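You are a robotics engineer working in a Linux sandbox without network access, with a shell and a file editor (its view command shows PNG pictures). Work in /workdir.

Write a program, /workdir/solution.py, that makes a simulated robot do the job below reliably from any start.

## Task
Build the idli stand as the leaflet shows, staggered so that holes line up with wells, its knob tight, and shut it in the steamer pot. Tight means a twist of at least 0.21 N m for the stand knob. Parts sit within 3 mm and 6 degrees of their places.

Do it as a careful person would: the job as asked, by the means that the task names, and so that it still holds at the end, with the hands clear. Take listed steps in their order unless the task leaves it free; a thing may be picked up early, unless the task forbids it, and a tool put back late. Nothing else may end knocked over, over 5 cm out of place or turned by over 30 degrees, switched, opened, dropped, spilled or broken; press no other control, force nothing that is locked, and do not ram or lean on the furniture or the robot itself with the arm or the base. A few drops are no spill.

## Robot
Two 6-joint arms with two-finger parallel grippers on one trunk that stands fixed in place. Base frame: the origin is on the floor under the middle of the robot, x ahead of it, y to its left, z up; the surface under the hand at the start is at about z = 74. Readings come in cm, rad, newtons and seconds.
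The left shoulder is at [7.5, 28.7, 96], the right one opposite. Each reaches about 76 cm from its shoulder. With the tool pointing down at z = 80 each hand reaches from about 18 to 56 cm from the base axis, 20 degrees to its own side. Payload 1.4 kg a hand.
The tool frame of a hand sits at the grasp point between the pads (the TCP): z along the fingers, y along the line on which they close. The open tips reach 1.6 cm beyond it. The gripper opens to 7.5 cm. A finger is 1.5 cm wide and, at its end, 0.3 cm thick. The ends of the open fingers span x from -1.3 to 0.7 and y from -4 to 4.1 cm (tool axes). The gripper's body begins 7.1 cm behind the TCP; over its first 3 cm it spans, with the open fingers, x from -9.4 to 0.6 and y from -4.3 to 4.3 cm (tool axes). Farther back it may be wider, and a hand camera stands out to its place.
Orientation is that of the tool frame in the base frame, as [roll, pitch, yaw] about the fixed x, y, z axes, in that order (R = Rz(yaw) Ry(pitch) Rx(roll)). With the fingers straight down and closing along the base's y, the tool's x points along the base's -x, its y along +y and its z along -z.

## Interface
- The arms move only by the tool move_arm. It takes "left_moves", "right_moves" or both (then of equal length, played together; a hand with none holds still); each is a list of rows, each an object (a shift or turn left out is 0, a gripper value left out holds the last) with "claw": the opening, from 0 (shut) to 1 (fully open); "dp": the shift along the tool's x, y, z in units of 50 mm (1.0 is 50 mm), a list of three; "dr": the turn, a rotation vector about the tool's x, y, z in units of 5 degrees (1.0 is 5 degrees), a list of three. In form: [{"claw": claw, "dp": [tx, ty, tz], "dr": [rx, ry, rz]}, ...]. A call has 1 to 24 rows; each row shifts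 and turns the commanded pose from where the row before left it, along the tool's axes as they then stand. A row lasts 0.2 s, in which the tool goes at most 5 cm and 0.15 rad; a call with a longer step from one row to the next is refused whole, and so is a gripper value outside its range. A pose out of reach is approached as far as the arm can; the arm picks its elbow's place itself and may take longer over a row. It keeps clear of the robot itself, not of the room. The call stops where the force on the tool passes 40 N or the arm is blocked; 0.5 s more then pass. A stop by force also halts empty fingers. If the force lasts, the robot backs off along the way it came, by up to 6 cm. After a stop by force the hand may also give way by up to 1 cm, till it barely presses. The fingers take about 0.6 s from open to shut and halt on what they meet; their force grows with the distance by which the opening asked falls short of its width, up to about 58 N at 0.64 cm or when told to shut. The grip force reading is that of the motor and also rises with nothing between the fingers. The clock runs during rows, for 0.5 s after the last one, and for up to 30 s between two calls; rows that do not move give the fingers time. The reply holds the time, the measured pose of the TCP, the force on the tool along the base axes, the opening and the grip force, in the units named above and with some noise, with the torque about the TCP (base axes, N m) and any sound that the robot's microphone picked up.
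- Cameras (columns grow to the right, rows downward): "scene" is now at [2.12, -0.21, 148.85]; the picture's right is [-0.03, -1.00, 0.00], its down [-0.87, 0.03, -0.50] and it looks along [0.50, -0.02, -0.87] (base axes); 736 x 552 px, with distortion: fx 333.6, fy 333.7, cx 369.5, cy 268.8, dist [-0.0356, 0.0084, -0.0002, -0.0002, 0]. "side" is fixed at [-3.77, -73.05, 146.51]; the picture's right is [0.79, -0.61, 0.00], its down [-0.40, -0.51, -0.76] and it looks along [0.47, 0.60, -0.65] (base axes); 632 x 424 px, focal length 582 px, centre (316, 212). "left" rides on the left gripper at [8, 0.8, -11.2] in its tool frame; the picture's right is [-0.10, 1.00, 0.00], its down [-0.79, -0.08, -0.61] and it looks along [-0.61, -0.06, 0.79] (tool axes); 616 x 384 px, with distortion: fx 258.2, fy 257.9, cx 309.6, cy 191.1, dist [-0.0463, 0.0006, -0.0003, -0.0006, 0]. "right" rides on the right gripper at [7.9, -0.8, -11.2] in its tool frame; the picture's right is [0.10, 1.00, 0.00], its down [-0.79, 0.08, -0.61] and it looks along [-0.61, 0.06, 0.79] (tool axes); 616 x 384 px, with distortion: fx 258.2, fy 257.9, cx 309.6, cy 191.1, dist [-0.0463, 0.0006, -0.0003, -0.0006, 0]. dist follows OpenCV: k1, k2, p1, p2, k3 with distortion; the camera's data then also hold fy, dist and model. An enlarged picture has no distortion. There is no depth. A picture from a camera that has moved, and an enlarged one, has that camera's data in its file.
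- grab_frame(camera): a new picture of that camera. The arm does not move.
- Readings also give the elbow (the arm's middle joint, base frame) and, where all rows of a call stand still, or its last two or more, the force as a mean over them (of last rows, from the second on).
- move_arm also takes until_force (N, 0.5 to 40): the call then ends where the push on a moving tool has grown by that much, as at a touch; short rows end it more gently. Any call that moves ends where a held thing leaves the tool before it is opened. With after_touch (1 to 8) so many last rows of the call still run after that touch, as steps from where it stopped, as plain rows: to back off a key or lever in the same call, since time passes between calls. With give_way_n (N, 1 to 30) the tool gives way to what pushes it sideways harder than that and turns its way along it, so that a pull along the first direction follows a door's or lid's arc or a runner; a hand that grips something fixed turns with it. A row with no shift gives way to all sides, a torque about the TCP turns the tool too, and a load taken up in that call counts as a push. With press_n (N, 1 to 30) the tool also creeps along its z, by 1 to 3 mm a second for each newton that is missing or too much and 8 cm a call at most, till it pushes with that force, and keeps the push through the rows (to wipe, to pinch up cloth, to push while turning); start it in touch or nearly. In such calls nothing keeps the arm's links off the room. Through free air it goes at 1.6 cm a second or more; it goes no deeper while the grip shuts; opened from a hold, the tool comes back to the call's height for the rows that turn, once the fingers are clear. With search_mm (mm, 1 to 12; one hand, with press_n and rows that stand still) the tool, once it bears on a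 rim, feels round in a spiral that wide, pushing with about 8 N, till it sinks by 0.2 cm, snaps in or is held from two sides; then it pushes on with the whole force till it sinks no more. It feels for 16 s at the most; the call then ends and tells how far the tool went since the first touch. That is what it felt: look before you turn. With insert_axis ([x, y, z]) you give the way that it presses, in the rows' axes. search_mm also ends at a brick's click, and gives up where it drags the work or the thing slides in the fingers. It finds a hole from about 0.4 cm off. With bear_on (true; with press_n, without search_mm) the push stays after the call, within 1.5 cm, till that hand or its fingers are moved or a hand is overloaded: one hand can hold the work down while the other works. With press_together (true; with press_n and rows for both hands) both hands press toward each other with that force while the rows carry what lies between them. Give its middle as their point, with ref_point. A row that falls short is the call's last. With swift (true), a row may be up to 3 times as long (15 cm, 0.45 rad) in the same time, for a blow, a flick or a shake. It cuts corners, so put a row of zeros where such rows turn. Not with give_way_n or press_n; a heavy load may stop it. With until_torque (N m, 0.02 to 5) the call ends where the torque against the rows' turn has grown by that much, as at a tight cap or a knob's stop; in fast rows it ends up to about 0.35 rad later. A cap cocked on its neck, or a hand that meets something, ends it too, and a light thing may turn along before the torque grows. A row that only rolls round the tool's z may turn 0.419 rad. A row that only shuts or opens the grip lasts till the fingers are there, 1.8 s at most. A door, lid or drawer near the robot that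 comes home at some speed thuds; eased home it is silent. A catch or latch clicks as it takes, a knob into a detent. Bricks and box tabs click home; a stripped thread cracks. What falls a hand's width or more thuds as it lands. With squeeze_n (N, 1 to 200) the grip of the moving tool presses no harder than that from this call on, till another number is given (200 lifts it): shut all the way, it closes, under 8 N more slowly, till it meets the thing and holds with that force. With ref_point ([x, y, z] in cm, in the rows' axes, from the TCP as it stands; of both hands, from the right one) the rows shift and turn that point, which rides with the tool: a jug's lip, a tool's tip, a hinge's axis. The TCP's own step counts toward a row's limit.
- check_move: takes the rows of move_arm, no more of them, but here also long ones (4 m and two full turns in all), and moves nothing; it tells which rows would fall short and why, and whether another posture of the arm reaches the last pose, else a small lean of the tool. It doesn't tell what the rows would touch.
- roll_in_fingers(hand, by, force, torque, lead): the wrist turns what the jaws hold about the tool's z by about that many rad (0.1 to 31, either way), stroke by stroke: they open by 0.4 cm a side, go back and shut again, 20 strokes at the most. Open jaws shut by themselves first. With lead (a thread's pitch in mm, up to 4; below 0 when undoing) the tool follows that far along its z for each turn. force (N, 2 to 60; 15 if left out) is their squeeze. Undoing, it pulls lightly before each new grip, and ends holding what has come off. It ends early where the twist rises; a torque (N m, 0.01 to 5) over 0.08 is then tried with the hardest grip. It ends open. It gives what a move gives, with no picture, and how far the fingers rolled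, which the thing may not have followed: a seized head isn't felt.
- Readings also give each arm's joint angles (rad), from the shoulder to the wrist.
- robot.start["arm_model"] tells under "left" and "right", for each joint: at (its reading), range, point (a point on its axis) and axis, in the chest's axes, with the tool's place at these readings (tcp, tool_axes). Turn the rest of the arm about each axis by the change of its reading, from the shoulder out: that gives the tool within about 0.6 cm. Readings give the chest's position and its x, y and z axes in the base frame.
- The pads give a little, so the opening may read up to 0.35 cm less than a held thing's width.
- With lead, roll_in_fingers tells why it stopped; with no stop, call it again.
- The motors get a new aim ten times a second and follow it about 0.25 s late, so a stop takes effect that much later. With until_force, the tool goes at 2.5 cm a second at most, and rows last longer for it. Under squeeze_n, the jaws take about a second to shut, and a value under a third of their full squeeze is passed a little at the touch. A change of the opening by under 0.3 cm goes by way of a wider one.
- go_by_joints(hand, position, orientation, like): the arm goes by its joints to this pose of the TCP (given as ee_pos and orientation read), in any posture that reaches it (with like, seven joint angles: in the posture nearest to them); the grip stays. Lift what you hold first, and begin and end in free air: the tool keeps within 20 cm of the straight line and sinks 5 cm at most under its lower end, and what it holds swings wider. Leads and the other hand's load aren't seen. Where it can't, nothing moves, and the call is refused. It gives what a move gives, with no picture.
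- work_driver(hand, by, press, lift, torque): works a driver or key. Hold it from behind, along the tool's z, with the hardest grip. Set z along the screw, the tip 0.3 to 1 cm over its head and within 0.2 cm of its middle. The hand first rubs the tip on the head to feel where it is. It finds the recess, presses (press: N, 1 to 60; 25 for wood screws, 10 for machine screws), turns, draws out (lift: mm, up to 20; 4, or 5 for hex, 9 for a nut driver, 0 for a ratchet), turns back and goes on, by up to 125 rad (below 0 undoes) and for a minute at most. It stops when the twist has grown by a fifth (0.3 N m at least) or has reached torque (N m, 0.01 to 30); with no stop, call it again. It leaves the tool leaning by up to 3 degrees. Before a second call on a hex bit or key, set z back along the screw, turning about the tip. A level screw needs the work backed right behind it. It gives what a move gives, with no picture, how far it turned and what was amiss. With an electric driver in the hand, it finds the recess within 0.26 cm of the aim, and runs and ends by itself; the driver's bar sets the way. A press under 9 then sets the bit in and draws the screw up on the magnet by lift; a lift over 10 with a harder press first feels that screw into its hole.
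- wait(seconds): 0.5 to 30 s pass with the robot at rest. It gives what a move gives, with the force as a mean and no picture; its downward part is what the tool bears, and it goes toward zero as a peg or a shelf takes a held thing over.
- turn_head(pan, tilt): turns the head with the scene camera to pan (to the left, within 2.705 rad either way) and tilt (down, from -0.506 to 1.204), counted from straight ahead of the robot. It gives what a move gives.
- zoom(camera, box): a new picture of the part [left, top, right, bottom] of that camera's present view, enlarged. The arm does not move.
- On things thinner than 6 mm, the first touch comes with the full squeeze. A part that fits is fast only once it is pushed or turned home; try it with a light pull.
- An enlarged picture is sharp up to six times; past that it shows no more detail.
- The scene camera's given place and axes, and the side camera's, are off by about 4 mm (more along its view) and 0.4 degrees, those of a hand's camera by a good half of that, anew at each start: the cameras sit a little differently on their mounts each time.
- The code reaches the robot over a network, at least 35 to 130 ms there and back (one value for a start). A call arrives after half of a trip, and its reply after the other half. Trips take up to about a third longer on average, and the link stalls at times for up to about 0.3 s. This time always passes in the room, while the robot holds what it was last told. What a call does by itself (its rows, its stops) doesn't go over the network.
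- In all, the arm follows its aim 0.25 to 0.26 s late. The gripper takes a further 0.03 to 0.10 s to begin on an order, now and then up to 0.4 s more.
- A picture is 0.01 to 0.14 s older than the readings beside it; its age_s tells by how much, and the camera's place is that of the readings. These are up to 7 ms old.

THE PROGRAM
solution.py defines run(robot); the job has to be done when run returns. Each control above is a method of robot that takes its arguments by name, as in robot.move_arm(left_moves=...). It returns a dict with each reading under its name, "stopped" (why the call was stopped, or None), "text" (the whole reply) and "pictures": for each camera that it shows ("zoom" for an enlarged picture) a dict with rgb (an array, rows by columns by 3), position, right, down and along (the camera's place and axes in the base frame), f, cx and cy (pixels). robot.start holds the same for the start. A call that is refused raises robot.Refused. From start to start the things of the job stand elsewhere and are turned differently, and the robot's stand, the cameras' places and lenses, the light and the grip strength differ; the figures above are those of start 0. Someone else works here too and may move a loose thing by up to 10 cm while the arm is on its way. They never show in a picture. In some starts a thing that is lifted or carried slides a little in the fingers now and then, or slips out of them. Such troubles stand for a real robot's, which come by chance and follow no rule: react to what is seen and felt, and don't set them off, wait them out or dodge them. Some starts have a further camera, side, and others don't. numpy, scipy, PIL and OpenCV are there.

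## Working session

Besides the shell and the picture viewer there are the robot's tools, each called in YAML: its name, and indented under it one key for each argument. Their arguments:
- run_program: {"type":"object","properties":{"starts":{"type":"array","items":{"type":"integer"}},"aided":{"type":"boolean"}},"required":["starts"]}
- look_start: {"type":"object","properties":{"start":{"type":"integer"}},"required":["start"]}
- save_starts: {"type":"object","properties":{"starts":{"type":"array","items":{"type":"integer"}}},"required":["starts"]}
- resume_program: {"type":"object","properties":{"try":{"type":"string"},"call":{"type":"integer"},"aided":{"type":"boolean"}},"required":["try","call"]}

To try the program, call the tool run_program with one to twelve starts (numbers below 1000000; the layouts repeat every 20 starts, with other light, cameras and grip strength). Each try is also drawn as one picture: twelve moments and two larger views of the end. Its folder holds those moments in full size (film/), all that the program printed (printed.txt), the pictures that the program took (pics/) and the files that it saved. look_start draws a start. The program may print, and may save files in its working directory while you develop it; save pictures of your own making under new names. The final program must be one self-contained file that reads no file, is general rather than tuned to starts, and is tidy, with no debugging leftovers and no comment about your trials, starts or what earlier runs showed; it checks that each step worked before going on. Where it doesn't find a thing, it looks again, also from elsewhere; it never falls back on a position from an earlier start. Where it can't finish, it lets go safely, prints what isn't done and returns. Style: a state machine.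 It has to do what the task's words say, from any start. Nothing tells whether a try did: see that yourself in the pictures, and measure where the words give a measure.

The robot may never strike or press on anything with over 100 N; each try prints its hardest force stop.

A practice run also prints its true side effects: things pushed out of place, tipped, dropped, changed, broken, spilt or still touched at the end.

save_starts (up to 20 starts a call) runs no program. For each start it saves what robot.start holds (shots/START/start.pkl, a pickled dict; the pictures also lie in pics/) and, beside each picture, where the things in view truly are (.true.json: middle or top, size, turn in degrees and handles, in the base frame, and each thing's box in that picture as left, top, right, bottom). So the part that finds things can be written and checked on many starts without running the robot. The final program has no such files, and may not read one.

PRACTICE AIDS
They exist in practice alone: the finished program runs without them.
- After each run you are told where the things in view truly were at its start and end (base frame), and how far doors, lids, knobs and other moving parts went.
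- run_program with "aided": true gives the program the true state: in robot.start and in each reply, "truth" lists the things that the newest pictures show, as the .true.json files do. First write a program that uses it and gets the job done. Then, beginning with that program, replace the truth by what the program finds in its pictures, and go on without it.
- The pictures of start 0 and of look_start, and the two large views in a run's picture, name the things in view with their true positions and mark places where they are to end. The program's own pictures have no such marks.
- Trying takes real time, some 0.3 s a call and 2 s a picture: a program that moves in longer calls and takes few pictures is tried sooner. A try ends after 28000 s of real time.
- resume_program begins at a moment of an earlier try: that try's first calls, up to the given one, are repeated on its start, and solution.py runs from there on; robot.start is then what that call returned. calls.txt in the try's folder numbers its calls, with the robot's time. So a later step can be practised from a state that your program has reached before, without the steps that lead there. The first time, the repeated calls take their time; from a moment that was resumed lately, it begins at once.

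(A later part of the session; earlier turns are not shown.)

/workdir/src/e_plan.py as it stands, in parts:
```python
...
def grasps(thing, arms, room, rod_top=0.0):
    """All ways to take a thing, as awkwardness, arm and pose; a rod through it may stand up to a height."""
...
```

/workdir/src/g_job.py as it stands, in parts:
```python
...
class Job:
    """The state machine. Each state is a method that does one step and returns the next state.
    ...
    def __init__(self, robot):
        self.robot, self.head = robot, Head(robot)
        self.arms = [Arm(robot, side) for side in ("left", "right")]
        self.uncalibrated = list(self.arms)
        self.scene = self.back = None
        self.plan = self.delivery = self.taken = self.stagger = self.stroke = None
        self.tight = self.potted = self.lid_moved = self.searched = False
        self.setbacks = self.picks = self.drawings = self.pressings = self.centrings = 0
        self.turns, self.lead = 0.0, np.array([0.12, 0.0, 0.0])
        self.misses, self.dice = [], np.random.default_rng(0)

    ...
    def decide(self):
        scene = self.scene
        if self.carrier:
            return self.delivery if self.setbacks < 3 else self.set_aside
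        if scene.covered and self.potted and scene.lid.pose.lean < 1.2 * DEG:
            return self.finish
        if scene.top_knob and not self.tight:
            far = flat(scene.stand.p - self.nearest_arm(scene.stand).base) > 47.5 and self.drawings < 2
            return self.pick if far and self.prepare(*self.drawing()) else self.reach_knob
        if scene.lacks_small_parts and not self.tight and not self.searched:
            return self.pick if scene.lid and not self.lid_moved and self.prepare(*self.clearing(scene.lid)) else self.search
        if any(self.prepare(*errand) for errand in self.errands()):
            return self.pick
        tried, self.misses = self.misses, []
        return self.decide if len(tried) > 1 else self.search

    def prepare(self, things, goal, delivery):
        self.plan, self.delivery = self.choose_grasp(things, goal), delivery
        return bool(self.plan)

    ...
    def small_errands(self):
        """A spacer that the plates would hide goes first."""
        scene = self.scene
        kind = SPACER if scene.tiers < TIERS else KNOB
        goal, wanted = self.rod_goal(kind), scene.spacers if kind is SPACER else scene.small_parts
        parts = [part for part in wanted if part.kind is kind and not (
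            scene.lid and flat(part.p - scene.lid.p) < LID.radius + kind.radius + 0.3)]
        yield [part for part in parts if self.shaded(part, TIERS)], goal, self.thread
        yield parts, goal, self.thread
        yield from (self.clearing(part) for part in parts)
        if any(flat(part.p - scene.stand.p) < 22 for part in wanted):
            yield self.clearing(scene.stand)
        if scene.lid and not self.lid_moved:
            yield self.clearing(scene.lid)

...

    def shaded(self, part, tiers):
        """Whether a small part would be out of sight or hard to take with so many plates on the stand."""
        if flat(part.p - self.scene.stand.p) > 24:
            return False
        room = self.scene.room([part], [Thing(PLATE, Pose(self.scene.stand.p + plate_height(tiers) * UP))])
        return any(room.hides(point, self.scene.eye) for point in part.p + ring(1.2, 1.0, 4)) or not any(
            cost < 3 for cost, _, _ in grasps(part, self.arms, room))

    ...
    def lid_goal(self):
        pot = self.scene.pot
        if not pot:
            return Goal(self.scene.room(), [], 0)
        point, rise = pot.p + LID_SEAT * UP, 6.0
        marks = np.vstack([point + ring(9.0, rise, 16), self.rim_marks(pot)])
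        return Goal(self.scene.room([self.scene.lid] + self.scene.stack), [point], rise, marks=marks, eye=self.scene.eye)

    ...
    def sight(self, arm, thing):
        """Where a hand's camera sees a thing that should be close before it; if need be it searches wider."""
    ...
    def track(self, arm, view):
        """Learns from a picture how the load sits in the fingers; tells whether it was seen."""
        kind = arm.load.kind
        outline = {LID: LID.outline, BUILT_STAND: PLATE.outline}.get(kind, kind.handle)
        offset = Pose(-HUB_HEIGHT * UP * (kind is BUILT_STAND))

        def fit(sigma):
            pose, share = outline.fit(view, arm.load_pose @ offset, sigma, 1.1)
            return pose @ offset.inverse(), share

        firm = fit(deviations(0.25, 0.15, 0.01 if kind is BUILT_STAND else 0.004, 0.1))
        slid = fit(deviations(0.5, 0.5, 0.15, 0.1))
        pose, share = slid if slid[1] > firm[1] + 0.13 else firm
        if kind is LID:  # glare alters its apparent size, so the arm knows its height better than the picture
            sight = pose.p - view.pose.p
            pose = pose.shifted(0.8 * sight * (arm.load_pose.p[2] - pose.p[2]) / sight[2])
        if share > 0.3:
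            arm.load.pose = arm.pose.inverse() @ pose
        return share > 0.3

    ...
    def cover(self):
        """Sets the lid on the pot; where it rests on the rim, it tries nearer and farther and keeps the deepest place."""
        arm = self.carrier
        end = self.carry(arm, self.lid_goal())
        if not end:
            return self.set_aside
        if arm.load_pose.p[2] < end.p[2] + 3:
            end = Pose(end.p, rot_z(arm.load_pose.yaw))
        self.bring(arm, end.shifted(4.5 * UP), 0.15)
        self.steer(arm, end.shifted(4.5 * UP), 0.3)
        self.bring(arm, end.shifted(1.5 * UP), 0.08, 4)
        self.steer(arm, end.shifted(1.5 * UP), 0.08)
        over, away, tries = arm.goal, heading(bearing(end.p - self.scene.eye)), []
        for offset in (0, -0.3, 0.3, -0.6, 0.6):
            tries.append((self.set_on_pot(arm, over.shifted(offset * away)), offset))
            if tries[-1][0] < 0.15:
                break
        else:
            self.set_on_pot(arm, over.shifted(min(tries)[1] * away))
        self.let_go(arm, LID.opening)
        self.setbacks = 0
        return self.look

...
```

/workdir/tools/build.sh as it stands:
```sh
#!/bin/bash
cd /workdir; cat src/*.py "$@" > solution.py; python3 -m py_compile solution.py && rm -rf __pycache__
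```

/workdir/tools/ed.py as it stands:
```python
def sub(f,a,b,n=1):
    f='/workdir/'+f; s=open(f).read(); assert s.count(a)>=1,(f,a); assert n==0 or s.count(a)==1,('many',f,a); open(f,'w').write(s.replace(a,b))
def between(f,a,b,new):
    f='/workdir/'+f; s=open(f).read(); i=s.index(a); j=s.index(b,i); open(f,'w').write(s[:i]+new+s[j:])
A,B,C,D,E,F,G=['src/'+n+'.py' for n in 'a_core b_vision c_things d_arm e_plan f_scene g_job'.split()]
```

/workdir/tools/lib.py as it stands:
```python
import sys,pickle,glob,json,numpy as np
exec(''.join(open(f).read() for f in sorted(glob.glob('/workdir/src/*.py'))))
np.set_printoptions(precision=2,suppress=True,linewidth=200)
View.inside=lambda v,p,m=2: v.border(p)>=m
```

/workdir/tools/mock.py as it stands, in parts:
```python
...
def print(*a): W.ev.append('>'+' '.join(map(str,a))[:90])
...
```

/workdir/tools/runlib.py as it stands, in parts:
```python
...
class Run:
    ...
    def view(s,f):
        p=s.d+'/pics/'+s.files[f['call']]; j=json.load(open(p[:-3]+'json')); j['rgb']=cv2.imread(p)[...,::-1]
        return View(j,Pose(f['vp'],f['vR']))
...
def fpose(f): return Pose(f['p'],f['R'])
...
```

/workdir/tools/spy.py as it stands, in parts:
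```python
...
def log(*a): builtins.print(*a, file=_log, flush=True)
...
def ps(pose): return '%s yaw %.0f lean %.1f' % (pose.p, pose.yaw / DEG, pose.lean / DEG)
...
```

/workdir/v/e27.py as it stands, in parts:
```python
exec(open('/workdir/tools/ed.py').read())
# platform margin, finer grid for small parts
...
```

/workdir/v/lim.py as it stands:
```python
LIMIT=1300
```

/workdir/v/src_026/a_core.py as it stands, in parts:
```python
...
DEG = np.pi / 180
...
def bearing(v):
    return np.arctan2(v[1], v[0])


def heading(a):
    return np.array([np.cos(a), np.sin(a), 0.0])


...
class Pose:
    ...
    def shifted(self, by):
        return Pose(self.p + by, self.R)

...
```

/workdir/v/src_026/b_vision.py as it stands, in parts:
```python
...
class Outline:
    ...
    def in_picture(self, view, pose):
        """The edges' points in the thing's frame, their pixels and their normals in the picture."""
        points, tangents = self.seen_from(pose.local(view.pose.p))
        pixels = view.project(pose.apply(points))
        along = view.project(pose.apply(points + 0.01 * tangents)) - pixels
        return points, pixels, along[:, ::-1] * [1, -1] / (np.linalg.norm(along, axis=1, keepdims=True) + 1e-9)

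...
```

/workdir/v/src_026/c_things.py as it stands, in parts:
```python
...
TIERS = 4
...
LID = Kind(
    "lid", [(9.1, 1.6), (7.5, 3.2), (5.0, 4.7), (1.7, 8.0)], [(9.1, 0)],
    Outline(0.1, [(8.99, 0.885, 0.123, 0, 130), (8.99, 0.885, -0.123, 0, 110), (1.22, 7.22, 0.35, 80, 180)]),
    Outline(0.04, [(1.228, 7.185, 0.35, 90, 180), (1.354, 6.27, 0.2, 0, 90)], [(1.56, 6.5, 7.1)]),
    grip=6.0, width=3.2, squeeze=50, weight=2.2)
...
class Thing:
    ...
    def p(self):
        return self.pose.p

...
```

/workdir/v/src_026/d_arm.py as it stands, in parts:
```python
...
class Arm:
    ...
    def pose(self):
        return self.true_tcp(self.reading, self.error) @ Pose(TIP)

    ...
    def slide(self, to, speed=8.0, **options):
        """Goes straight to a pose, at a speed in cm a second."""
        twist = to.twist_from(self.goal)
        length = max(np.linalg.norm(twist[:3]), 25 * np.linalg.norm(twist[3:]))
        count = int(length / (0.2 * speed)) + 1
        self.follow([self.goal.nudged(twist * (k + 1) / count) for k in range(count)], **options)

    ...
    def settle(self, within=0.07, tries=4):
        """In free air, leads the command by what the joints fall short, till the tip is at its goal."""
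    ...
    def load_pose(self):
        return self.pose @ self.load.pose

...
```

```bash
cd /workdir; sed -n 90,130p tools/mock.py | cut -c1-220; (python3 tools/mock.py 1 8 15 2 4 9 11 13 19 0 > v/m1.txt 2>&1 &  python3 tools/mock.py 3 5 6 7 10 12 14 16 17 18 > v/m2.txt 2>&1; wait); cut -c1-330 v/m1.txt v/m2.txt
```

```text
    def __init__(s,v): pass
    def bare_table(s,seeds):
        P=s.CORNER+(2*np.moveaxis(np.indices((450,700)),0,-1)+.5)*.1; o=W.pot0-[54.7,-27]
        m=(P[...,0]>23.5+o[0])&(P[...,1]>-62+o[1])&(P[...,1]<48+o[1])
        for t in W.T:
            if 'tray' in t['name']:
                l=(P-t['centre'][:2])@rot_z(t['yaw']*DEG)[:2,:2]; m&=(abs(l)>np.array(t['size'][:2])/2+.5).any(-1)
        for t in W.seen.things:
            for x,y,r,top in t.cylinders():
                for z in np.linspace(74,top,4): k=75/(149-z); m&=flat(P-([2,0]+(np.array([x,y])-[2,0])*k))>r*k+.4
        return m
Chart=FC
Head.look=lambda s,*a:None; Head.correct=lambda s,b:None
def cal(self):
    arm=self.uncalibrated.pop(0)
    for pose,_ in calibration_views(arm,self.scene): self.travel(arm,pose); W.time+=1
    self.park(arm); return self.calibrate if self.uncalibrated else self.look
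Job.calibrate=cal
def sight(self,arm,thing):
    W.time+=.8
    if thing.kind is BUILT_STAND: return thing.pose
    t=min([t for t in W.loose+W.on if t.kind is thing.kind],key=lambda t:np.linalg.norm(t.p-thing.p)); return Pose(t.p,t.pose.R)
Job.sight=sight; Job.track=lambda s,a,v:True; Job.confirm=lambda s,*a:None; Job.find_rod=lambda s,a:W.stand.p+ROD_TOP*UP
def named(n):
    f=getattr(Job,n)
    def g(self): self.state_name=n; return f(self)
    g.__name__=n; setattr(Job,n,g)
for _n in('pick','reach_knob'): named(_n)
_init=Job.__init__
def init(s,r): _init(s,r); r.job=s
Job.__init__=init
_print=print
def print(*a): W.ev.append('>'+' '.join(map(str,a))[:90])
def trial(n,hook=None,tag=''):
    global W
    W=World(n); W.hook=hook; W.pot0=W.pot.p[:2].copy(); t0=_t.process_time(); run(W)
    _print(n,tag,'sim %.0f cpu %.0f'%(W.time,_t.process_time()-t0),'stroke',W.job.stroke and (W.job.stroke.arm.side[0],round(W.job.stroke.angle/DEG),round(W.job.stroke.tilt/DEG)),' | '.join(W.ev[:40]),flush=True)
if __name__=='__main__':
    for n in sys.argv[1:]: trial(int(n))
1  sim 735 cpu 17 stroke ('r', 180, 6) rspace t47 drop2.8 | rplate t47 drop1.5 | rspace t47 drop0.1 | rplate t47 drop0.1 | rspace t25 drop0.1 | lplate t40 drop0.1 | rspace t16 drop0.1 | rplate t40 drop0.1 | rknob t-14 drop-0.1 ASIDE[ 28. -16.] | rknob t25 drop0.7 | rstand t40 drop-0.0 | rlid t25 drop-0.0 | >The stand is built, i
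8  sim 711 cpu 11 stroke ('r', 180, 6) rspace t47 drop2.8 | lplate t47 drop1.5 | lspace t47 drop0.1 | lplate t40 drop0.1 | rspace t33 drop0.1 | rplate t16 drop0.1 | lspace t51 drop0.1 | lplate t33 drop0.1 | lknob t47 drop0.7 | rstand t33 drop-0.0 | rlid t25 drop-0.0 | >The stand is built, its knob is tight and it is shut in the 
15  sim 715 cpu 12 stroke ('r', 180, 6) rspace t47 drop2.8 | lplate t47 drop1.5 | rspace t33 drop1.6 | lplate t40 drop0.1 | rspace t40 drop0.1 | rplate t25 drop0.1 | lspace t47 drop0.1 | lplate t33 drop0.1 | lknob t47 drop0.7 | rstand t40 drop-0.0 | rlid t25 drop-0.0 | >The stand is built, its knob is tight and it is shut in the
2  sim 697 cpu 11 stroke ('r', 180, 16) rspace t47 drop2.8 | rplate t47 drop1.5 | rspace t47 drop0.1 | rplate t40 drop0.1 | rspace t33 drop0.1 | rplate t33 drop0.1 | rspace t25 drop0.1 | lplate t47 drop0.1 | rknob t40 drop0.7 | rstand t40 drop-0.0 | rlid t25 drop-0.0 | >The stand is built, its knob is tight and it is shut in the
4  sim 732 cpu 11 stroke ('r', 160, 16) rlid t16 drop-0.1 ASIDE[ 45. -51.] | rspace t47 drop2.8 | rplate t47 drop1.5 | rspace t47 drop0.1 | lplate t47 drop0.1 | rspace t25 drop0.1 | lplate t25 drop0.1 | rspace t47 drop0.1 | lplate t25 drop0.1 | lknob t40 drop0.7 | rstand t40 drop-0.0 | rlid t25 drop-0.0 | >The stand is built, it
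9  sim 729 cpu 13 stroke ('r', 180, 16) rspace t47 drop2.8 | rplate t47 drop1.5 | lspace t47 drop0.1 | lplate t40 drop0.1 | lspace t33 drop0.1 | lplate t33 drop0.1 | lspace t40 drop0.1 | lplate t25 drop0.1 | lknob t40 drop0.7 | lstand t33 drop-0.0 ASIDE[42. -4.] | rstand t40 drop-0.0 | rlid t25 drop-0.0 | >The stand is built, it
11  sim 704 cpu 12 stroke ('r', 160, 16) rspace t47 drop2.8 | rplate t47 drop1.5 | rspace t47 drop0.1 | rplate t40 drop0.1 | rspace t40 drop0.1 | lplate t40 drop0.1 | rspace t33 drop0.1 | rplate t47 drop0.1 | rknob t33 drop0.7 | rstand t40 drop-0.0 | rlid t25 drop-0.0 | >The stand is built, its knob is tight and it is shut in th
13  sim 777 cpu 13 stroke ('r', 160, 25) rlid t6 drop-0.1 ASIDE[ 49. -55.] | STOOD | rspace t-38 drop1.0 ASIDE[ 33. -39.] | rspace t47 drop2.8 | rplate t47 drop1.5 | rspace t47 drop0.1 | lplate t40 drop0.1 | rspace t33 drop0.1 | lplate t40 drop0.1 | rspace t47 drop0.1 | lplate t40 drop0.1 | rknob t25 drop0.7 | rstand t40 drop-0.
19  sim 734 cpu 12 stroke ('r', 160, 16) rlid t6 drop-0.1 ASIDE[ 45. -56.] | rspace t47 drop2.8 | rplate t47 drop1.5 | rspace t47 drop0.1 | lplate t40 drop0.1 | rspace t40 drop0.1 | lplate t40 drop0.1 | rspace t25 drop0.1 | rplate t47 drop0.1 | rknob t33 drop0.7 | rstand t40 drop-0.0 | rlid t25 drop-0.0 | >The stand is built, it
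0  sim 726 cpu 10 stroke ('r', 180, 6) rspace t47 drop2.8 | lplate t47 drop1.5 | rspace t47 drop0.1 | lplate t40 drop0.1 | rspace t40 drop0.1 | lplate t33 drop0.1 | lspace t33 drop0.1 | lplate t33 drop0.1 | rknob t33 drop0.7 | rstand t25 drop-0.0 ASIDE[37. -1.] | rstand t40 drop-0.0 | rlid t33 drop-0.0 | >The stand is built, its
3  sim 757 cpu 10 stroke ('l', 180, 16) lspace t47 drop2.8 | lplate t47 drop1.5 | lspace t47 drop0.1 | lplate t40 drop0.1 | rspace t33 drop0.1 | lplate t33 drop0.1 | rlid t6 drop-0.1 ASIDE[ 50. -39.] | rspace t40 drop0.1 | lplate t33 drop0.1 | lknob t47 drop0.7 | lstand t25 drop-0.0 ASIDE[41.  3.] | rstand t53 drop-0.0 | rlid t5
5  sim 729 cpu 11 stroke ('l', 180, 6) lspace t47 drop2.8 | lplate t47 drop1.5 | lspace t47 drop0.1 | lplate t40 drop0.1 | lspace t40 drop0.1 | lplate t40 drop0.1 | lspace t40 drop0.1 | lplate t40 drop0.1 | rknob t47 drop0.7 | lstand t40 drop-0.0 ASIDE[36.  0.] | rstand t40 drop-0.0 | rlid t33 drop-0.0 | >The stand is built, its
6  sim 723 cpu 10 stroke ('r', 180, 16) rspace t47 drop2.8 | rplate t47 drop1.5 | rspace t47 drop0.1 | rplate t40 drop0.1 | rspace t33 drop0.1 | rplate t40 drop0.1 | rspace t33 drop0.1 | lplate t47 drop0.1 | rknob t40 drop0.7 | rstand t33 drop-0.0 ASIDE[ 46. -15.] | rstand t40 drop-0.0 | rlid t40 drop-0.0 | >The stand is built, 
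7  sim 739 cpu 12 stroke ('r', 180, 6) rspace t47 drop2.8 | rplate t47 drop1.5 | rspace t47 drop0.1 | lplate t40 drop0.1 | rspace t40 drop0.1 | lplate t40 drop0.1 | rspace t47 drop0.1 | lplate t40 drop0.1 | rknob t47 drop0.7 | rstand t33 drop-0.0 ASIDE[37. -1.] | rstand t40 drop-0.0 | rlid t33 drop-0.0 | >The stand is built, its
10  sim 762 cpu 13 stroke ('r', 180, 6) lspace t47 drop2.8 | lplate t47 drop1.5 | lspace t47 drop0.1 | lplate t40 drop0.1 | lspace t40 drop0.1 | lplate t33 drop0.1 | rspace t25 drop0.1 | lplate t33 drop0.1 | rlid t6 drop-0.1 ASIDE[ 42. -44.] | rknob t33 drop0.7 | lstand t33 drop-0.0 ASIDE[37. -1.] | rstand t40 drop-0.0 | rlid t3
12  sim 728 cpu 11 stroke ('l', 180, 6) rlid t6 drop-0.1 ASIDE[ 38. -35.] | lspace t47 drop2.8 | lplate t47 drop1.5 | lspace t47 drop0.1 | lplate t40 drop0.1 | rspace t25 drop0.1 | lplate t16 drop0.1 | lspace t25 drop0.1 | lplate t25 drop0.1 | rknob t47 drop0.7 | rstand t46 drop-0.0 | rlid t40 drop-0.0 | >The stand is built, its
14  sim 725 cpu 12 stroke ('l', 180, 6) lspace t47 drop2.8 | lplate t47 drop1.5 | lspace t47 drop0.1 | lplate t40 drop0.1 | lspace t40 drop0.1 | lplate t25 drop0.1 | lspace t40 drop0.1 | lplate t33 drop0.1 | lknob t33 drop0.7 | lstand t25 drop-0.0 ASIDE[34.  2.] | rstand t46 drop-0.0 | rlid t33 drop-0.0 | >The stand is built, it
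16  sim 770 cpu 13 stroke ('l', 180, 6) lspace t47 drop2.8 | lplate t47 drop1.5 | lspace t47 drop0.1 | lplate t40 drop0.1 | lspace t40 drop0.1 | lplate t40 drop0.1 | rlid t-4 drop-0.1 ASIDE[ 42. -39.] | rspace t40 drop0.1 | lplate t40 drop0.1 | lknob t47 drop0.7 | lstand t40 drop-0.0 ASIDE[32.  4.] | rstand t46 drop-0.0 | rlid t
17  sim 695 cpu 9 stroke ('r', 160, 16) rspace t47 drop2.8 | rplate t47 drop1.5 | rspace t47 drop0.1 | lplate t40 drop0.1 | rspace t25 drop0.1 | lplate t40 drop0.1 | rspace t16 drop0.1 | lplate t40 drop0.1 | rknob t25 drop0.7 | rstand t40 drop-0.0 | rlid t40 drop-0.0 | >The stand is built, its knob is tight and it is shut in the
18  sim 708 cpu 9 stroke ('r', 160, 16) rspace t47 drop2.8 | rplate t47 drop1.5 | rspace t47 drop0.1 | lplate t47 drop0.1 | rspace t25 drop0.1 | rplate t40 drop0.1 | lspace t47 drop0.1 | rplate t47 drop0.1 | rknob t16 drop0.7 | rstand t40 drop-0.0 | rlid t40 drop-0.0 | >The stand is built, its knob is tight and it is shut in the
```

```bash
cd /workdir && cat > v/e28.py <<'E'
exec(open('/workdir/tools/ed.py').read())
sub(G,'''    def shaded(self, part, tiers):
''','''    def shaded(self, part, tiers, awkward=3.0):
''')
sub(G,'cost < 3 for cost, _, _ in grasps(part','cost < awkward for cost, _, _ in grasps(part')
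sub(G,'yield [part for part in parts if self.shaded(part, TIERS)], goal','yield [part for part in parts if self.shaded(part, TIERS, 1.0)], goal')
sub(G,'"""A spacer that the plates would hide goes first."""','"""A spacer that the plates would hide or crowd goes first."""')
E
python3 v/e28.py; cat > v/exp_lid.py <<'E'


OFFS=[0,0.35,-0.35,0.7,-0.7,0]; INJ=[0]
def _decide(self):
    sc=self.scene; self.potted=True
    if self.carrier: return self.cover
    log('RESULT inj',INJ[0],sc.covered,sc.lid and ps(sc.lid.pose))
    if not OFFS: return None
    INJ[0]=OFFS.pop(0)
    assert self.prepare([sc.lid], self.lid_goal(), self.cover); return self.pick
Job.decide=_decide
_steer=Job.steer
def steer(self,arm,pose,within):
    _steer(self,arm,pose,within)
    if within<0.1 and INJ[0]:
        arm.slide(arm.goal.shifted(INJ[0]*heading(bearing(pose.p-self.scene.eye))),4); arm.settle(0.08)
Job.steer=steer
_sop=Job.set_on_pot
def sop(self,arm,over):
    r=_sop(self,arm,over); log('RESULT   try',over.p,'above %.2f'%r); return r
Job.set_on_pot=sop
E
python3 tools/mock.py 8 15 1 2 11| cut -c1-250; tools/build.sh v/lim.py v/exp_lid.py tools/spy.py
```

```text
8  sim 711 cpu 11 stroke ('r', 180, 6) rspace t47 drop2.8 | lplate t47 drop1.5 | lspace t51 drop0.1 | lplate t40 drop0.1 | lspace t40 drop0.1 | rplate t16 drop0.1 | rspace t33 drop0.1 | lplate t33 drop0.1 | lknob t47 drop0.7 | rstand t33 drop-0.0 | r
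15  sim 715 cpu 15 stroke ('r', 180, 6) rspace t47 drop2.8 | lplate t47 drop1.5 | rspace t33 drop1.6 | lplate t40 drop0.1 | lspace t47 drop0.1 | rplate t25 drop0.1 | rspace t47 drop0.1 | lplate t33 drop0.1 | lknob t47 drop0.7 | rstand t40 drop-0.0 | 
1  sim 735 cpu 18 stroke ('r', 180, 6) rspace t47 drop2.8 | rplate t47 drop1.5 | rspace t47 drop0.1 | rplate t47 drop0.1 | rspace t25 drop0.1 | lplate t40 drop0.1 | rspace t16 drop0.1 | rplate t40 drop0.1 | rknob t-14 drop-0.1 ASIDE[ 28. -16.] | rkno
2  sim 697 cpu 12 stroke ('r', 180, 16) rspace t47 drop2.8 | rplate t47 drop1.5 | rspace t47 drop0.1 | rplate t40 drop0.1 | rspace t33 drop0.1 | rplate t33 drop0.1 | rspace t25 drop0.1 | lplate t47 drop0.1 | rknob t40 drop0.7 | rstand t40 drop-0.0 | 
11  sim 704 cpu 11 stroke ('r', 160, 16) rspace t47 drop2.8 | rplate t47 drop1.5 | rspace t47 drop0.1 | rplate t40 drop0.1 | rspace t40 drop0.1 | lplate t40 drop0.1 | rspace t33 drop0.1 | rplate t47 drop0.1 | rknob t33 drop0.7 | rstand t40 drop-0.0 |
```

run_program:
  starts: [157,143,155]

```text
start 157: the program ran to its end; ended at 563 s after 672 calls; force stops 0; side effects: none; picture: runs/027_start157/film.png
truly, at the start (base frame, cm): idli stand middle [47.1, -11.0, 82.1], turned -77.0 degrees; spacer sleeve middle [27.6, -26.1, 75.0], turned 148.0 degrees; idli plate middle [38.1, 27.2, 75.5], turned -91.0 degrees; spacer sleeve middle [33.5, -4.6, 75.0], turned -133.0 degrees; idli plate middle [37.7, 9.1, 75.5], turned -66.0 degrees; spacer sleeve middle [36.6, -9.0, 75.0], turned 144.0 degrees; idli plate middle [56.2, 26.7, 75.5], turned -131.0 degrees; spacer sleeve middle [31.8, -11.6, 75.0], turned 46.0 degrees; idli plate middle [55.7, 8.6, 75.5], turned -81.0 degrees; steamer pot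 middle [54.7, -37.0, 81.8], turned -45.0 degrees; steamer lid middle [38.2, -50.5, 77.8], turned -90.0 degrees; stand knob middle [26.8, -18.9, 75.6], turned -142.0 degrees; orange tray middle [34.7, -28.5, 74.5], turned -90.0 degrees; teal tray middle [46.9, 17.9, 74.5], turned -91.0 degrees; leaflet middle [76.2, -13.5, 87.3], turned -90.0 degrees
truly, at the end (base frame, cm): idli stand middle [47.1, -11.0, 82.1], turned -77.0 degrees; spacer sleeve middle [27.6, -26.1, 75.0], turned 148.0 degrees; idli plate middle [38.1, 27.2, 75.5], turned -91.0 degrees; spacer sleeve middle [33.5, -4.6, 75.0], turned -133.0 degrees; idli plate middle [37.7, 9.1, 75.5], turned -66.0 degrees; spacer sleeve middle [36.6, -9.0, 75.0], turned 144.0 degrees; idli plate middle [56.2, 26.7, 75.5], turned -131.0 degrees; spacer sleeve middle [31.8, -11.6, 75.0], turned 46.0 degrees; idli plate middle [55.7, 8.6, 75.5], turned -81.0 degrees; steamer pot middle [54.5, -37.6, 81.8], turned -41.0 degrees; steamer lid middle [54.5, -37.7, 92.5], turned -37.0 degrees; stand knob middle [26.8, -18.9, 75.6], turned -142.0 degrees; orange tray middle [34.7, -28.5, 74.5], turned -90.0 degrees

start 143: the program ran to its end; ended at 470 s after 509 calls; force stops 0; side effects: none; picture: runs/027_start143/film.png
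truly, at the start (base frame, cm): idli stand middle [47.3, 3.8, 82.1], turned 5.0 degrees; spacer sleeve middle [37.6, -10.6, 75.0], turned -61.0 degrees; idli plate middle [46.9, 40.0, 75.5], turned -91.0 degrees; spacer sleeve middle [36.1, -22.2, 75.0], turned 161.0 degrees; idli plate middle [46.6, 21.9, 75.5], turned -66.0 degrees; spacer sleeve middle [60.0, 2.3, 75.0], turned -139.0 degrees; idli plate middle [65.0, 39.6, 75.5], turned -131.0 degrees; spacer sleeve middle [43.8, -25.4, 75.0], turned 113.0 degrees; idli plate middle [64.7, 21.6, 75.5], turned -81.0 degrees; steamer pot middle [64.7, -22.0, 81.8], turned -45.0 degrees; steamer lid middle [47.6, -33.8, 78.4], turned -90.0 degrees; stand knob middle [37.2, 3.9, 75.6], turned 168.0 degrees; orange tray middle [44.7, -13.5, 74.5], turned -90.0 degrees; teal tray middle [55.8, 30.8, 74.5], turned -91.0 degrees
truly, at the end (base frame, cm): idli stand middle [47.3, 3.8, 82.1], turned 5.0 degrees; spacer sleeve middle [37.6, -10.6, 75.0], turned -61.0 degrees; idli plate middle [46.9, 40.0, 75.5], turned -91.0 degrees; spacer sleeve middle [36.1, -22.2, 75.0], turned 161.0 degrees; idli plate middle [46.6, 21.9, 75.5], turned -66.0 degrees; spacer sleeve middle [60.0, 2.3, 75.0], turned -139.0 degrees; idli plate middle [65.0, 39.6, 75.5], turned -131.0 degrees; spacer sleeve middle [43.8, -25.4, 75.0], turned 113.0 degrees; idli plate middle [64.7, 21.6, 75.5], turned -81.0 degrees; steamer pot middle [64.8, -22.1, 81.8], turned -44.0 degrees; steamer lid middle [64.8, -22.2, 92.6], turned 12.0 degrees; stand knob middle [37.2, 3.9, 75.6], turned 168.0 degrees

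start 155: the program ran to its end; ended at 431 s after 480 calls; force stops 0; side effects: none; picture: runs/027_start155/film.png
truly, at the start (base frame, cm): idli stand middle [39.9, -11.8, 82.1], turned 173.0 degrees; spacer sleeve middle [19.7, -9.4, 75.0], turned -114.0 degrees; idli plate middle [25.0, 24.4, 75.5], turned -90.0 degrees; spacer sleeve middle [48.8, -19.2, 75.0], turned -85.0 degrees; idli plate middle [25.1, 6.3, 75.5], turned -65.0 degrees; spacer sleeve middle [53.1, -15.5, 75.0], turned 144.0 degrees; idli plate middle [43.1, 24.4, 75.5], turned -130.0 degrees; spacer sleeve middle [29.2, -16.3, 75.0], turned -158.0 degrees; idli plate middle [43.2, 6.3, 75.5], turned -80.0 degrees; steamer pot middle [44.7, -37.0, 81.8], turned -45.0 degrees; steamer lid middle [28.2, -50.5, 77.8], turned -90.0 degrees; stand knob middle [22.8, -15.6, 75.6], turned 46.0 degrees; orange tray middle [23.7, -29.9, 74.5], turned -91.0 degrees; teal tray middle [34.1, 15.3, 74.5], turned -90.0 degrees; leaflet middle [67.1, -14.1, 87.3], turned -90.0 degrees; paste cup middle [64.7, 16.5, 77.6], turned -90.0 degrees
truly, at the end (base frame, cm): idli stand middle [39.9, -11.8, 82.1], turned 173.0 degrees; spacer sleeve middle [19.7, -9.4, 75.0], turned -114.0 degrees; idli plate middle [25.0, 24.4, 75.5], turned -90.0 degrees; spacer sleeve middle [48.8, -19.2, 75.0], turned -85.0 degrees; idli plate middle [25.1, 6.3, 75.5], turned -65.0 degrees; spacer sleeve middle [53.1, -15.5, 75.0], turned 144.0 degrees; idli plate middle [43.1, 24.4, 75.5], turned -130.0 degrees; spacer sleeve middle [29.2, -16.3, 75.0], turned -158.0 degrees; idli plate middle [43.2, 6.3, 75.5], turned -80.0 degrees; steamer pot middle [44.6, -36.6, 81.8], turned -48.0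 degrees; steamer lid middle [44.7, -36.7, 92.6], turned 47.0 degrees; stand knob middle [22.8, -15.6, 75.6], turned 46.0 degrees; orange tray middle [23.7, -29.9, 74.5], turned -91.0 degrees
```

```bash
cd /workdir; for r in 157 143 155; do echo == $r; grep "RESULT\|recover" runs/027_start$r/log.txt | cut -c1-130; done
```

```text
== 157
RESULT inj 0 False [ 39.11 -50.61  73.9 ] yaw 0 lean 0.2
RESULT   try [ 55.47 -37.58  95.76] above 0.72
RESULT   try [ 55.22 -37.41  95.76] above 0.09
RESULT inj 0 True [ 55.3  -37.07  88.78] yaw -0 lean 0.9
RESULT   try [ 55.73 -38.03  95.7 ] above 0.79
RESULT   try [ 55.49 -37.86  95.7 ] above 0.85
RESULT   try [ 55.98 -38.2   95.7 ] above 0.87
RESULT   try [ 55.24 -37.69  95.7 ] above 0.85
RESULT   try [ 56.23 -38.37  95.7 ] above 0.87
RESULT   try [ 55.73 -38.03  95.7 ] above 0.82
RESULT inj 0.35 True [ 55.47 -37.29  90.08] yaw -0 lean 6.0
RESULT   try [ 55.24 -37.68  95.8 ] above 0.75
RESULT   try [ 54.99 -37.51  95.8 ] above 0.14
RESULT inj -0.35 True [ 54.9  -37.05  89.04] yaw 0 lean 1.1
RESULT   try [ 55.87 -38.48  95.78] above 0.93
RESULT   try [ 55.62 -38.31  95.78] above 0.93
RESULT   try [ 56.11 -38.65  95.78] above 0.91
RESULT   try [ 55.38 -38.14  95.78] above 0.84
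RESULT   try [ 56.36 -38.82  95.78] above 0.87
RESULT   try [ 55.38 -38.14  95.78] above 0.82
RESULT inj 0.7 True [ 55.27 -37.49  89.02] yaw 0 lean 1.9
RESULT   try [ 54.78 -37.68  95.8 ] above 0.26
RESULT   try [ 54.53 -37.5   95.8 ] above 0.70
RESULT   try [ 55.03 -37.85  95.8 ] above 0.17
RESULT   try [ 54.29 -37.33  95.8 ] above 0.69
RESULT   try [ 55.27 -38.02  95.8 ] above 0.18
RESULT   try [ 55.03 -37.85  95.8 ] above 0.15
RESULT inj -0.7 True [ 54.87 -37.28  89.05] yaw -0 lean 1.2
RESULT   try [ 55.48 -38.    95.89] above 0.79
RESULT   try [ 55.24 -37.83  95.89] above 0.07
RESULT inj 0 True [ 54.89 -37.3   89.04] yaw 0 lean 1.3
== 143
RESULT inj 0 False [ 47.53 -33.53  74.7 ] yaw 0 lean 4.4
RESULT   try [ 64.81 -21.97  95.95] above -0.13
RESULT inj 0 True [ 64.88 -21.91  88.71] yaw -0 lean 0.3
RESULT   try [ 65.29 -22.01  95.8 ] above 0.49
RESULT   try [ 65.01 -21.91  95.8 ] above -0.21
RESULT inj 0.35 True [ 64.94 -21.91  88.74] yaw -0 lean 0.3
RESULT   try [ 64.72 -22.02  95.77] above -0.05
RESULT inj -0.35 True [ 64.77 -21.97  88.73] yaw -0 lean 0.2
RESULT   try [ 65.62 -22.27  95.88] above 0.49
RESULT   try [ 65.34 -22.18  95.88] above 0.48
RESULT   try [ 65.91 -22.37  95.88] above 0.56
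RESULT   try [ 65.06 -22.08  95.88] above 0.36
RESULT   try [ 66.19 -22.47  95.88] above 0.45
RESULT   try [ 65.06 -22.08  95.88] above 0.34
RESULT inj 0.7 True [ 65.26 -22.09  89.16] yaw -0 lean 2.6
RESULT   try [ 64.26 -22.09  96.08] above -0.07
RESULT inj -0.7 True [ 64.76 -21.99  88.76] yaw -0 lean 0.3
RESULT   try [ 65.05 -22.12  96.05] above -0.20
RESULT inj 0 True [ 64.94 -22.02  88.73] yaw -0 lean 0.3
== 155
RESULT inj 0 False [ 28.08 -50.52  73.8 ] yaw 0 lean 0.5
RESULT   try [ 44.13 -36.95  95.82] above -0.06
RESULT inj 0 True [ 44.61 -37.12  88.44] yaw -0 lean 0.5
RESULT   try [ 44.61 -37.1   95.92] above 0.37
RESULT   try [ 44.39 -36.9   95.92] above -0.18
RESULT inj 0.35 True [ 44.59 -36.89  88.44] yaw -0 lean 0.4
RESULT   try [ 43.97 -36.49  95.9 ] above 0.48
RESULT   try [ 43.74 -36.3   95.9 ] above 0.53
RESULT   try [ 44.2  -36.69  95.9 ] above 0.23
RESULT   try [ 43.52 -36.1   95.9 ] above 0.48
RESULT   try [ 44.43 -36.88  95.9 ] above -0.12
RESULT inj -0.35 True [ 44.56 -36.9   88.47] yaw -0 lean 0.5
RESULT   try [ 44.89 -37.02  95.72] above 0.34
RESULT   try [ 44.66 -36.82  95.72] above 0.19
RESULT   try [ 45.11 -37.21  95.72] above 0.37
RESULT   try [ 44.43 -36.63  95.72] above -0.06
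RESULT inj 0.7 True [ 44.58 -36.8   88.44] yaw 0 lean 0.5
RESULT   try [ 43.68 -36.12  95.97] above 0.51
RESULT   try [ 43.45 -35.93  95.97] above 0.53
RESULT   try [ 43.91 -36.32  95.97] above 0.51
RESULT   try [ 43.22 -35.73  95.97] above 0.49
RESULT   try [ 44.13 -36.51  95.97] above 0.28
RESULT   try [ 44.13 -36.51  95.97] above 0.26
RESULT inj -0.7 True [ 44.06 -36.48  89.08] yaw 0 lean 1.7
RESULT   try [ 44.19 -37.    96.04] above 0.06
RESULT inj 0 True [ 44.65 -36.84  88.45] yaw -0 lean 0.5
```

```bash
cd /workdir && tools/build.sh v/lim.py tools/spy.py; cat > v/q7.py <<'E'
exec(open('/workdir/tools/runlib.py').read())
np.set_printoptions(precision=2,suppress=True,linewidth=200)
R=Run('027_start157')
F=[f for f in R.fits if f['tag']=='LID.outline']
for f in F[:14]+F[-4:]: print(f['call'],f['gp'],f['p'],'lean %.1f'%(fpose(f).lean/DEG),'%.2f'%f['share'],f['sigma'][:4])
print([ (f['call'],f['p'],round(f['share'],2)) for f in R.fits if f['tag']=='POT.outline'][-4:])
ok=[f for f in F if f['p'][2]>88 and f['p'][2]<91]
ims=[]
for f in (ok[0],F[-1]):
    v=R.view(f); im=np.ascontiguousarray(np.clip(v.rgb,0,255).astype(np.uint8))
    for x,y in LID.outline.in_picture(v,fpose(f))[1]: cv2.circle(im,(int(round(x*8)),int(round(y*8))),8,(0,255,0),-1,cv2.LINE_AA,3)
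    ims.append(im); print(f['call'])
cv2.imwrite('v/a.png',np.hstack(ims)[...,::-1])
E
python3 v/q7.py
```

```text
9 [ 54.75 -36.36  88.7 ] [ 54.9  -36.26  88.57] lean 1.0 0.67 [1.   1.   1.   0.04]
16 [ 38.8  -49.75  74.  ] [ 38.75 -50.07  73.9 ] lean 0.6 0.85 [1.   1.   1.   0.04]
34 [ 55.36 -36.93  88.7 ] [ 56.22 -37.6   87.72] lean 0.5 0.71 [0.4  0.4  0.3  0.04]
42 [ 39.2  -50.54  74.  ] [ 39.11 -50.61  73.9 ] lean 0.2 0.96 [0.4  0.4  0.3  0.04]
82 [ 55.36 -36.93  88.7 ] [ 56.23 -37.61  87.7 ] lean 0.5 0.72 [0.4  0.4  0.3  0.04]
90 [ 39.2  -50.54  74.  ] [ 39.11 -50.61  73.9 ] lean 0.2 0.95 [0.4  0.4  0.3  0.04]
105 [ 55.51 -37.09  93.28] [ 55.24 -36.75  93.41] lean 0.7 0.53 [0.25 0.25 0.15 0.  ]
105 [ 55.51 -37.09  93.28] [ 54.97 -36.51  93.67] lean 1.0 0.60 [0.5  0.5  0.5  0.15]
109 [ 55.53 -37.05  90.25] [ 55.34 -36.68  90.54] lean 0.4 0.62 [0.25 0.25 0.15 0.  ]
109 [ 55.53 -37.05  90.25] [ 55.31 -36.66  90.57] lean 0.4 0.62 [0.5  0.5  0.5  0.15]
114 [ 55.53 -37.03  90.22] [ 55.32 -36.92  90.44] lean 0.1 0.60 [0.25 0.25 0.15 0.  ]
114 [ 55.53 -37.03  90.22] [ 55.29 -36.89  90.48] lean 0.0 0.62 [0.5  0.5  0.5  0.15]
132 [ 55.36 -37.25  88.7 ] [ 55.3  -37.07  88.78] lean 0.9 0.57 [0.4  0.4  0.3  0.04]
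158 [ 55.36 -37.25  88.7 ] [ 56.15 -37.77  87.72] lean 0.5 0.72 [0.4  0.4  0.3  0.04]
640 [ 55.39 -37.57  90.11] [ 55.2  -37.59  90.37] lean 0.6 0.61 [0.5  0.5  0.5  0.15]
643 [ 55.33 -37.52  90.21] [ 55.15 -37.45  90.39] lean 0.3 0.62 [0.25 0.25 0.15 0.  ]
643 [ 55.33 -37.52  90.21] [ 55.15 -37.45  90.4 ] lean 0.3 0.65 [0.5  0.5  0.5  0.15]
661 [ 55.2  -37.72  88.7 ] [ 54.89 -37.3   89.04] lean 1.3 0.61 [0.4  0.4  0.3  0.04]
[(502, array([ 55.34, -37.45,  73.99]), np.float64(0.89)), (580, array([ 55.35, -37.77,  74.01]), np.float64(0.37)), (607, array([ 55.34, -37.55,  74.  ]), np.float64(0.88)), (660, array([ 55.35, -37.79,  74.02]), np.float64(0.38))]
9
661
```

View /workdir/v/a.png

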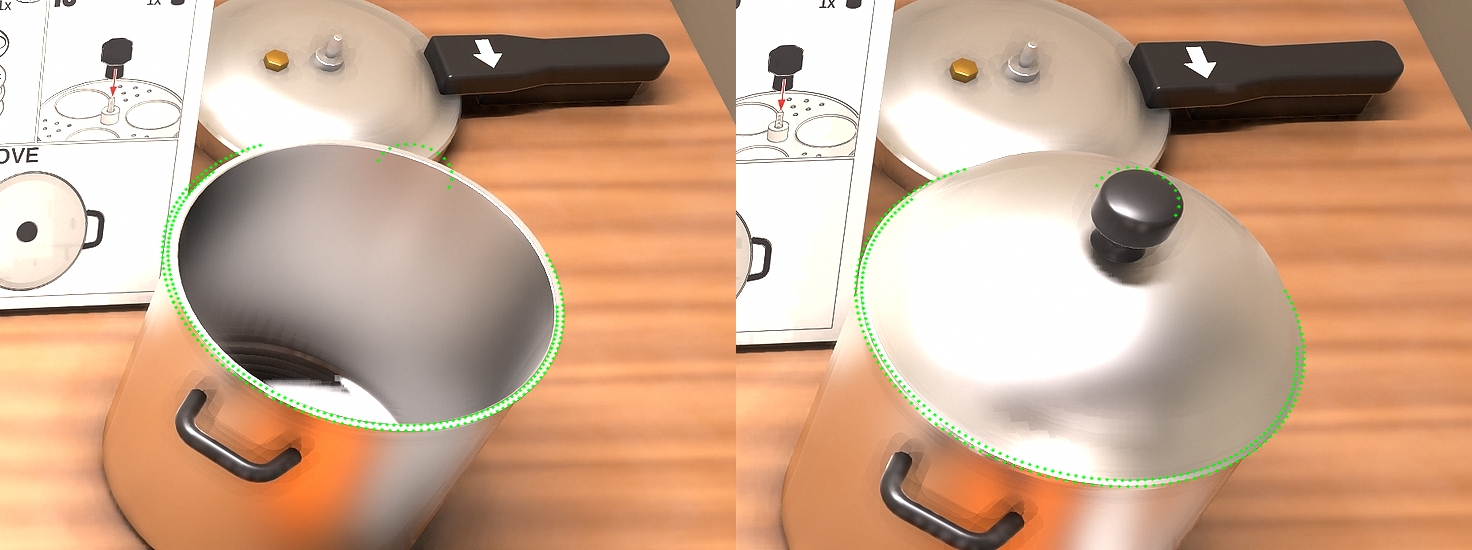

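```bash
cd /workdir && cat > v/e29.py <<'E'
exec(open('/workdir/tools/ed.py').read())
sub(G,'pose.shifted(0.8 * sight * (arm.load_pose.p[2] - pose.p[2]) / sight[2])','pose.shifted(sight * (arm.load_pose.p[2] - pose.p[2]) / sight[2])')
sub(G,'self.pressings = self.centrings = 0','self.pressings = self.centrings = self.seatings = 0')
sub(G,'''scene.lid.pose.lean < 1.2 * DEG:''','''scene.lid.pose.lean < (1.1 + 0.45 * self.seatings) * DEG:''')
sub(G,'''            if tries[-1][0] < 0.15:
                break''','''            if tries[-1][0] < 0.12:
                self.seatings += 1
                break''')
E
python3 v/e29.py; tools/build.sh v/lim.py tools/spy.py; cp -r src v/src_028; cat v/lim.py
```

```text
LIMIT=1300
```

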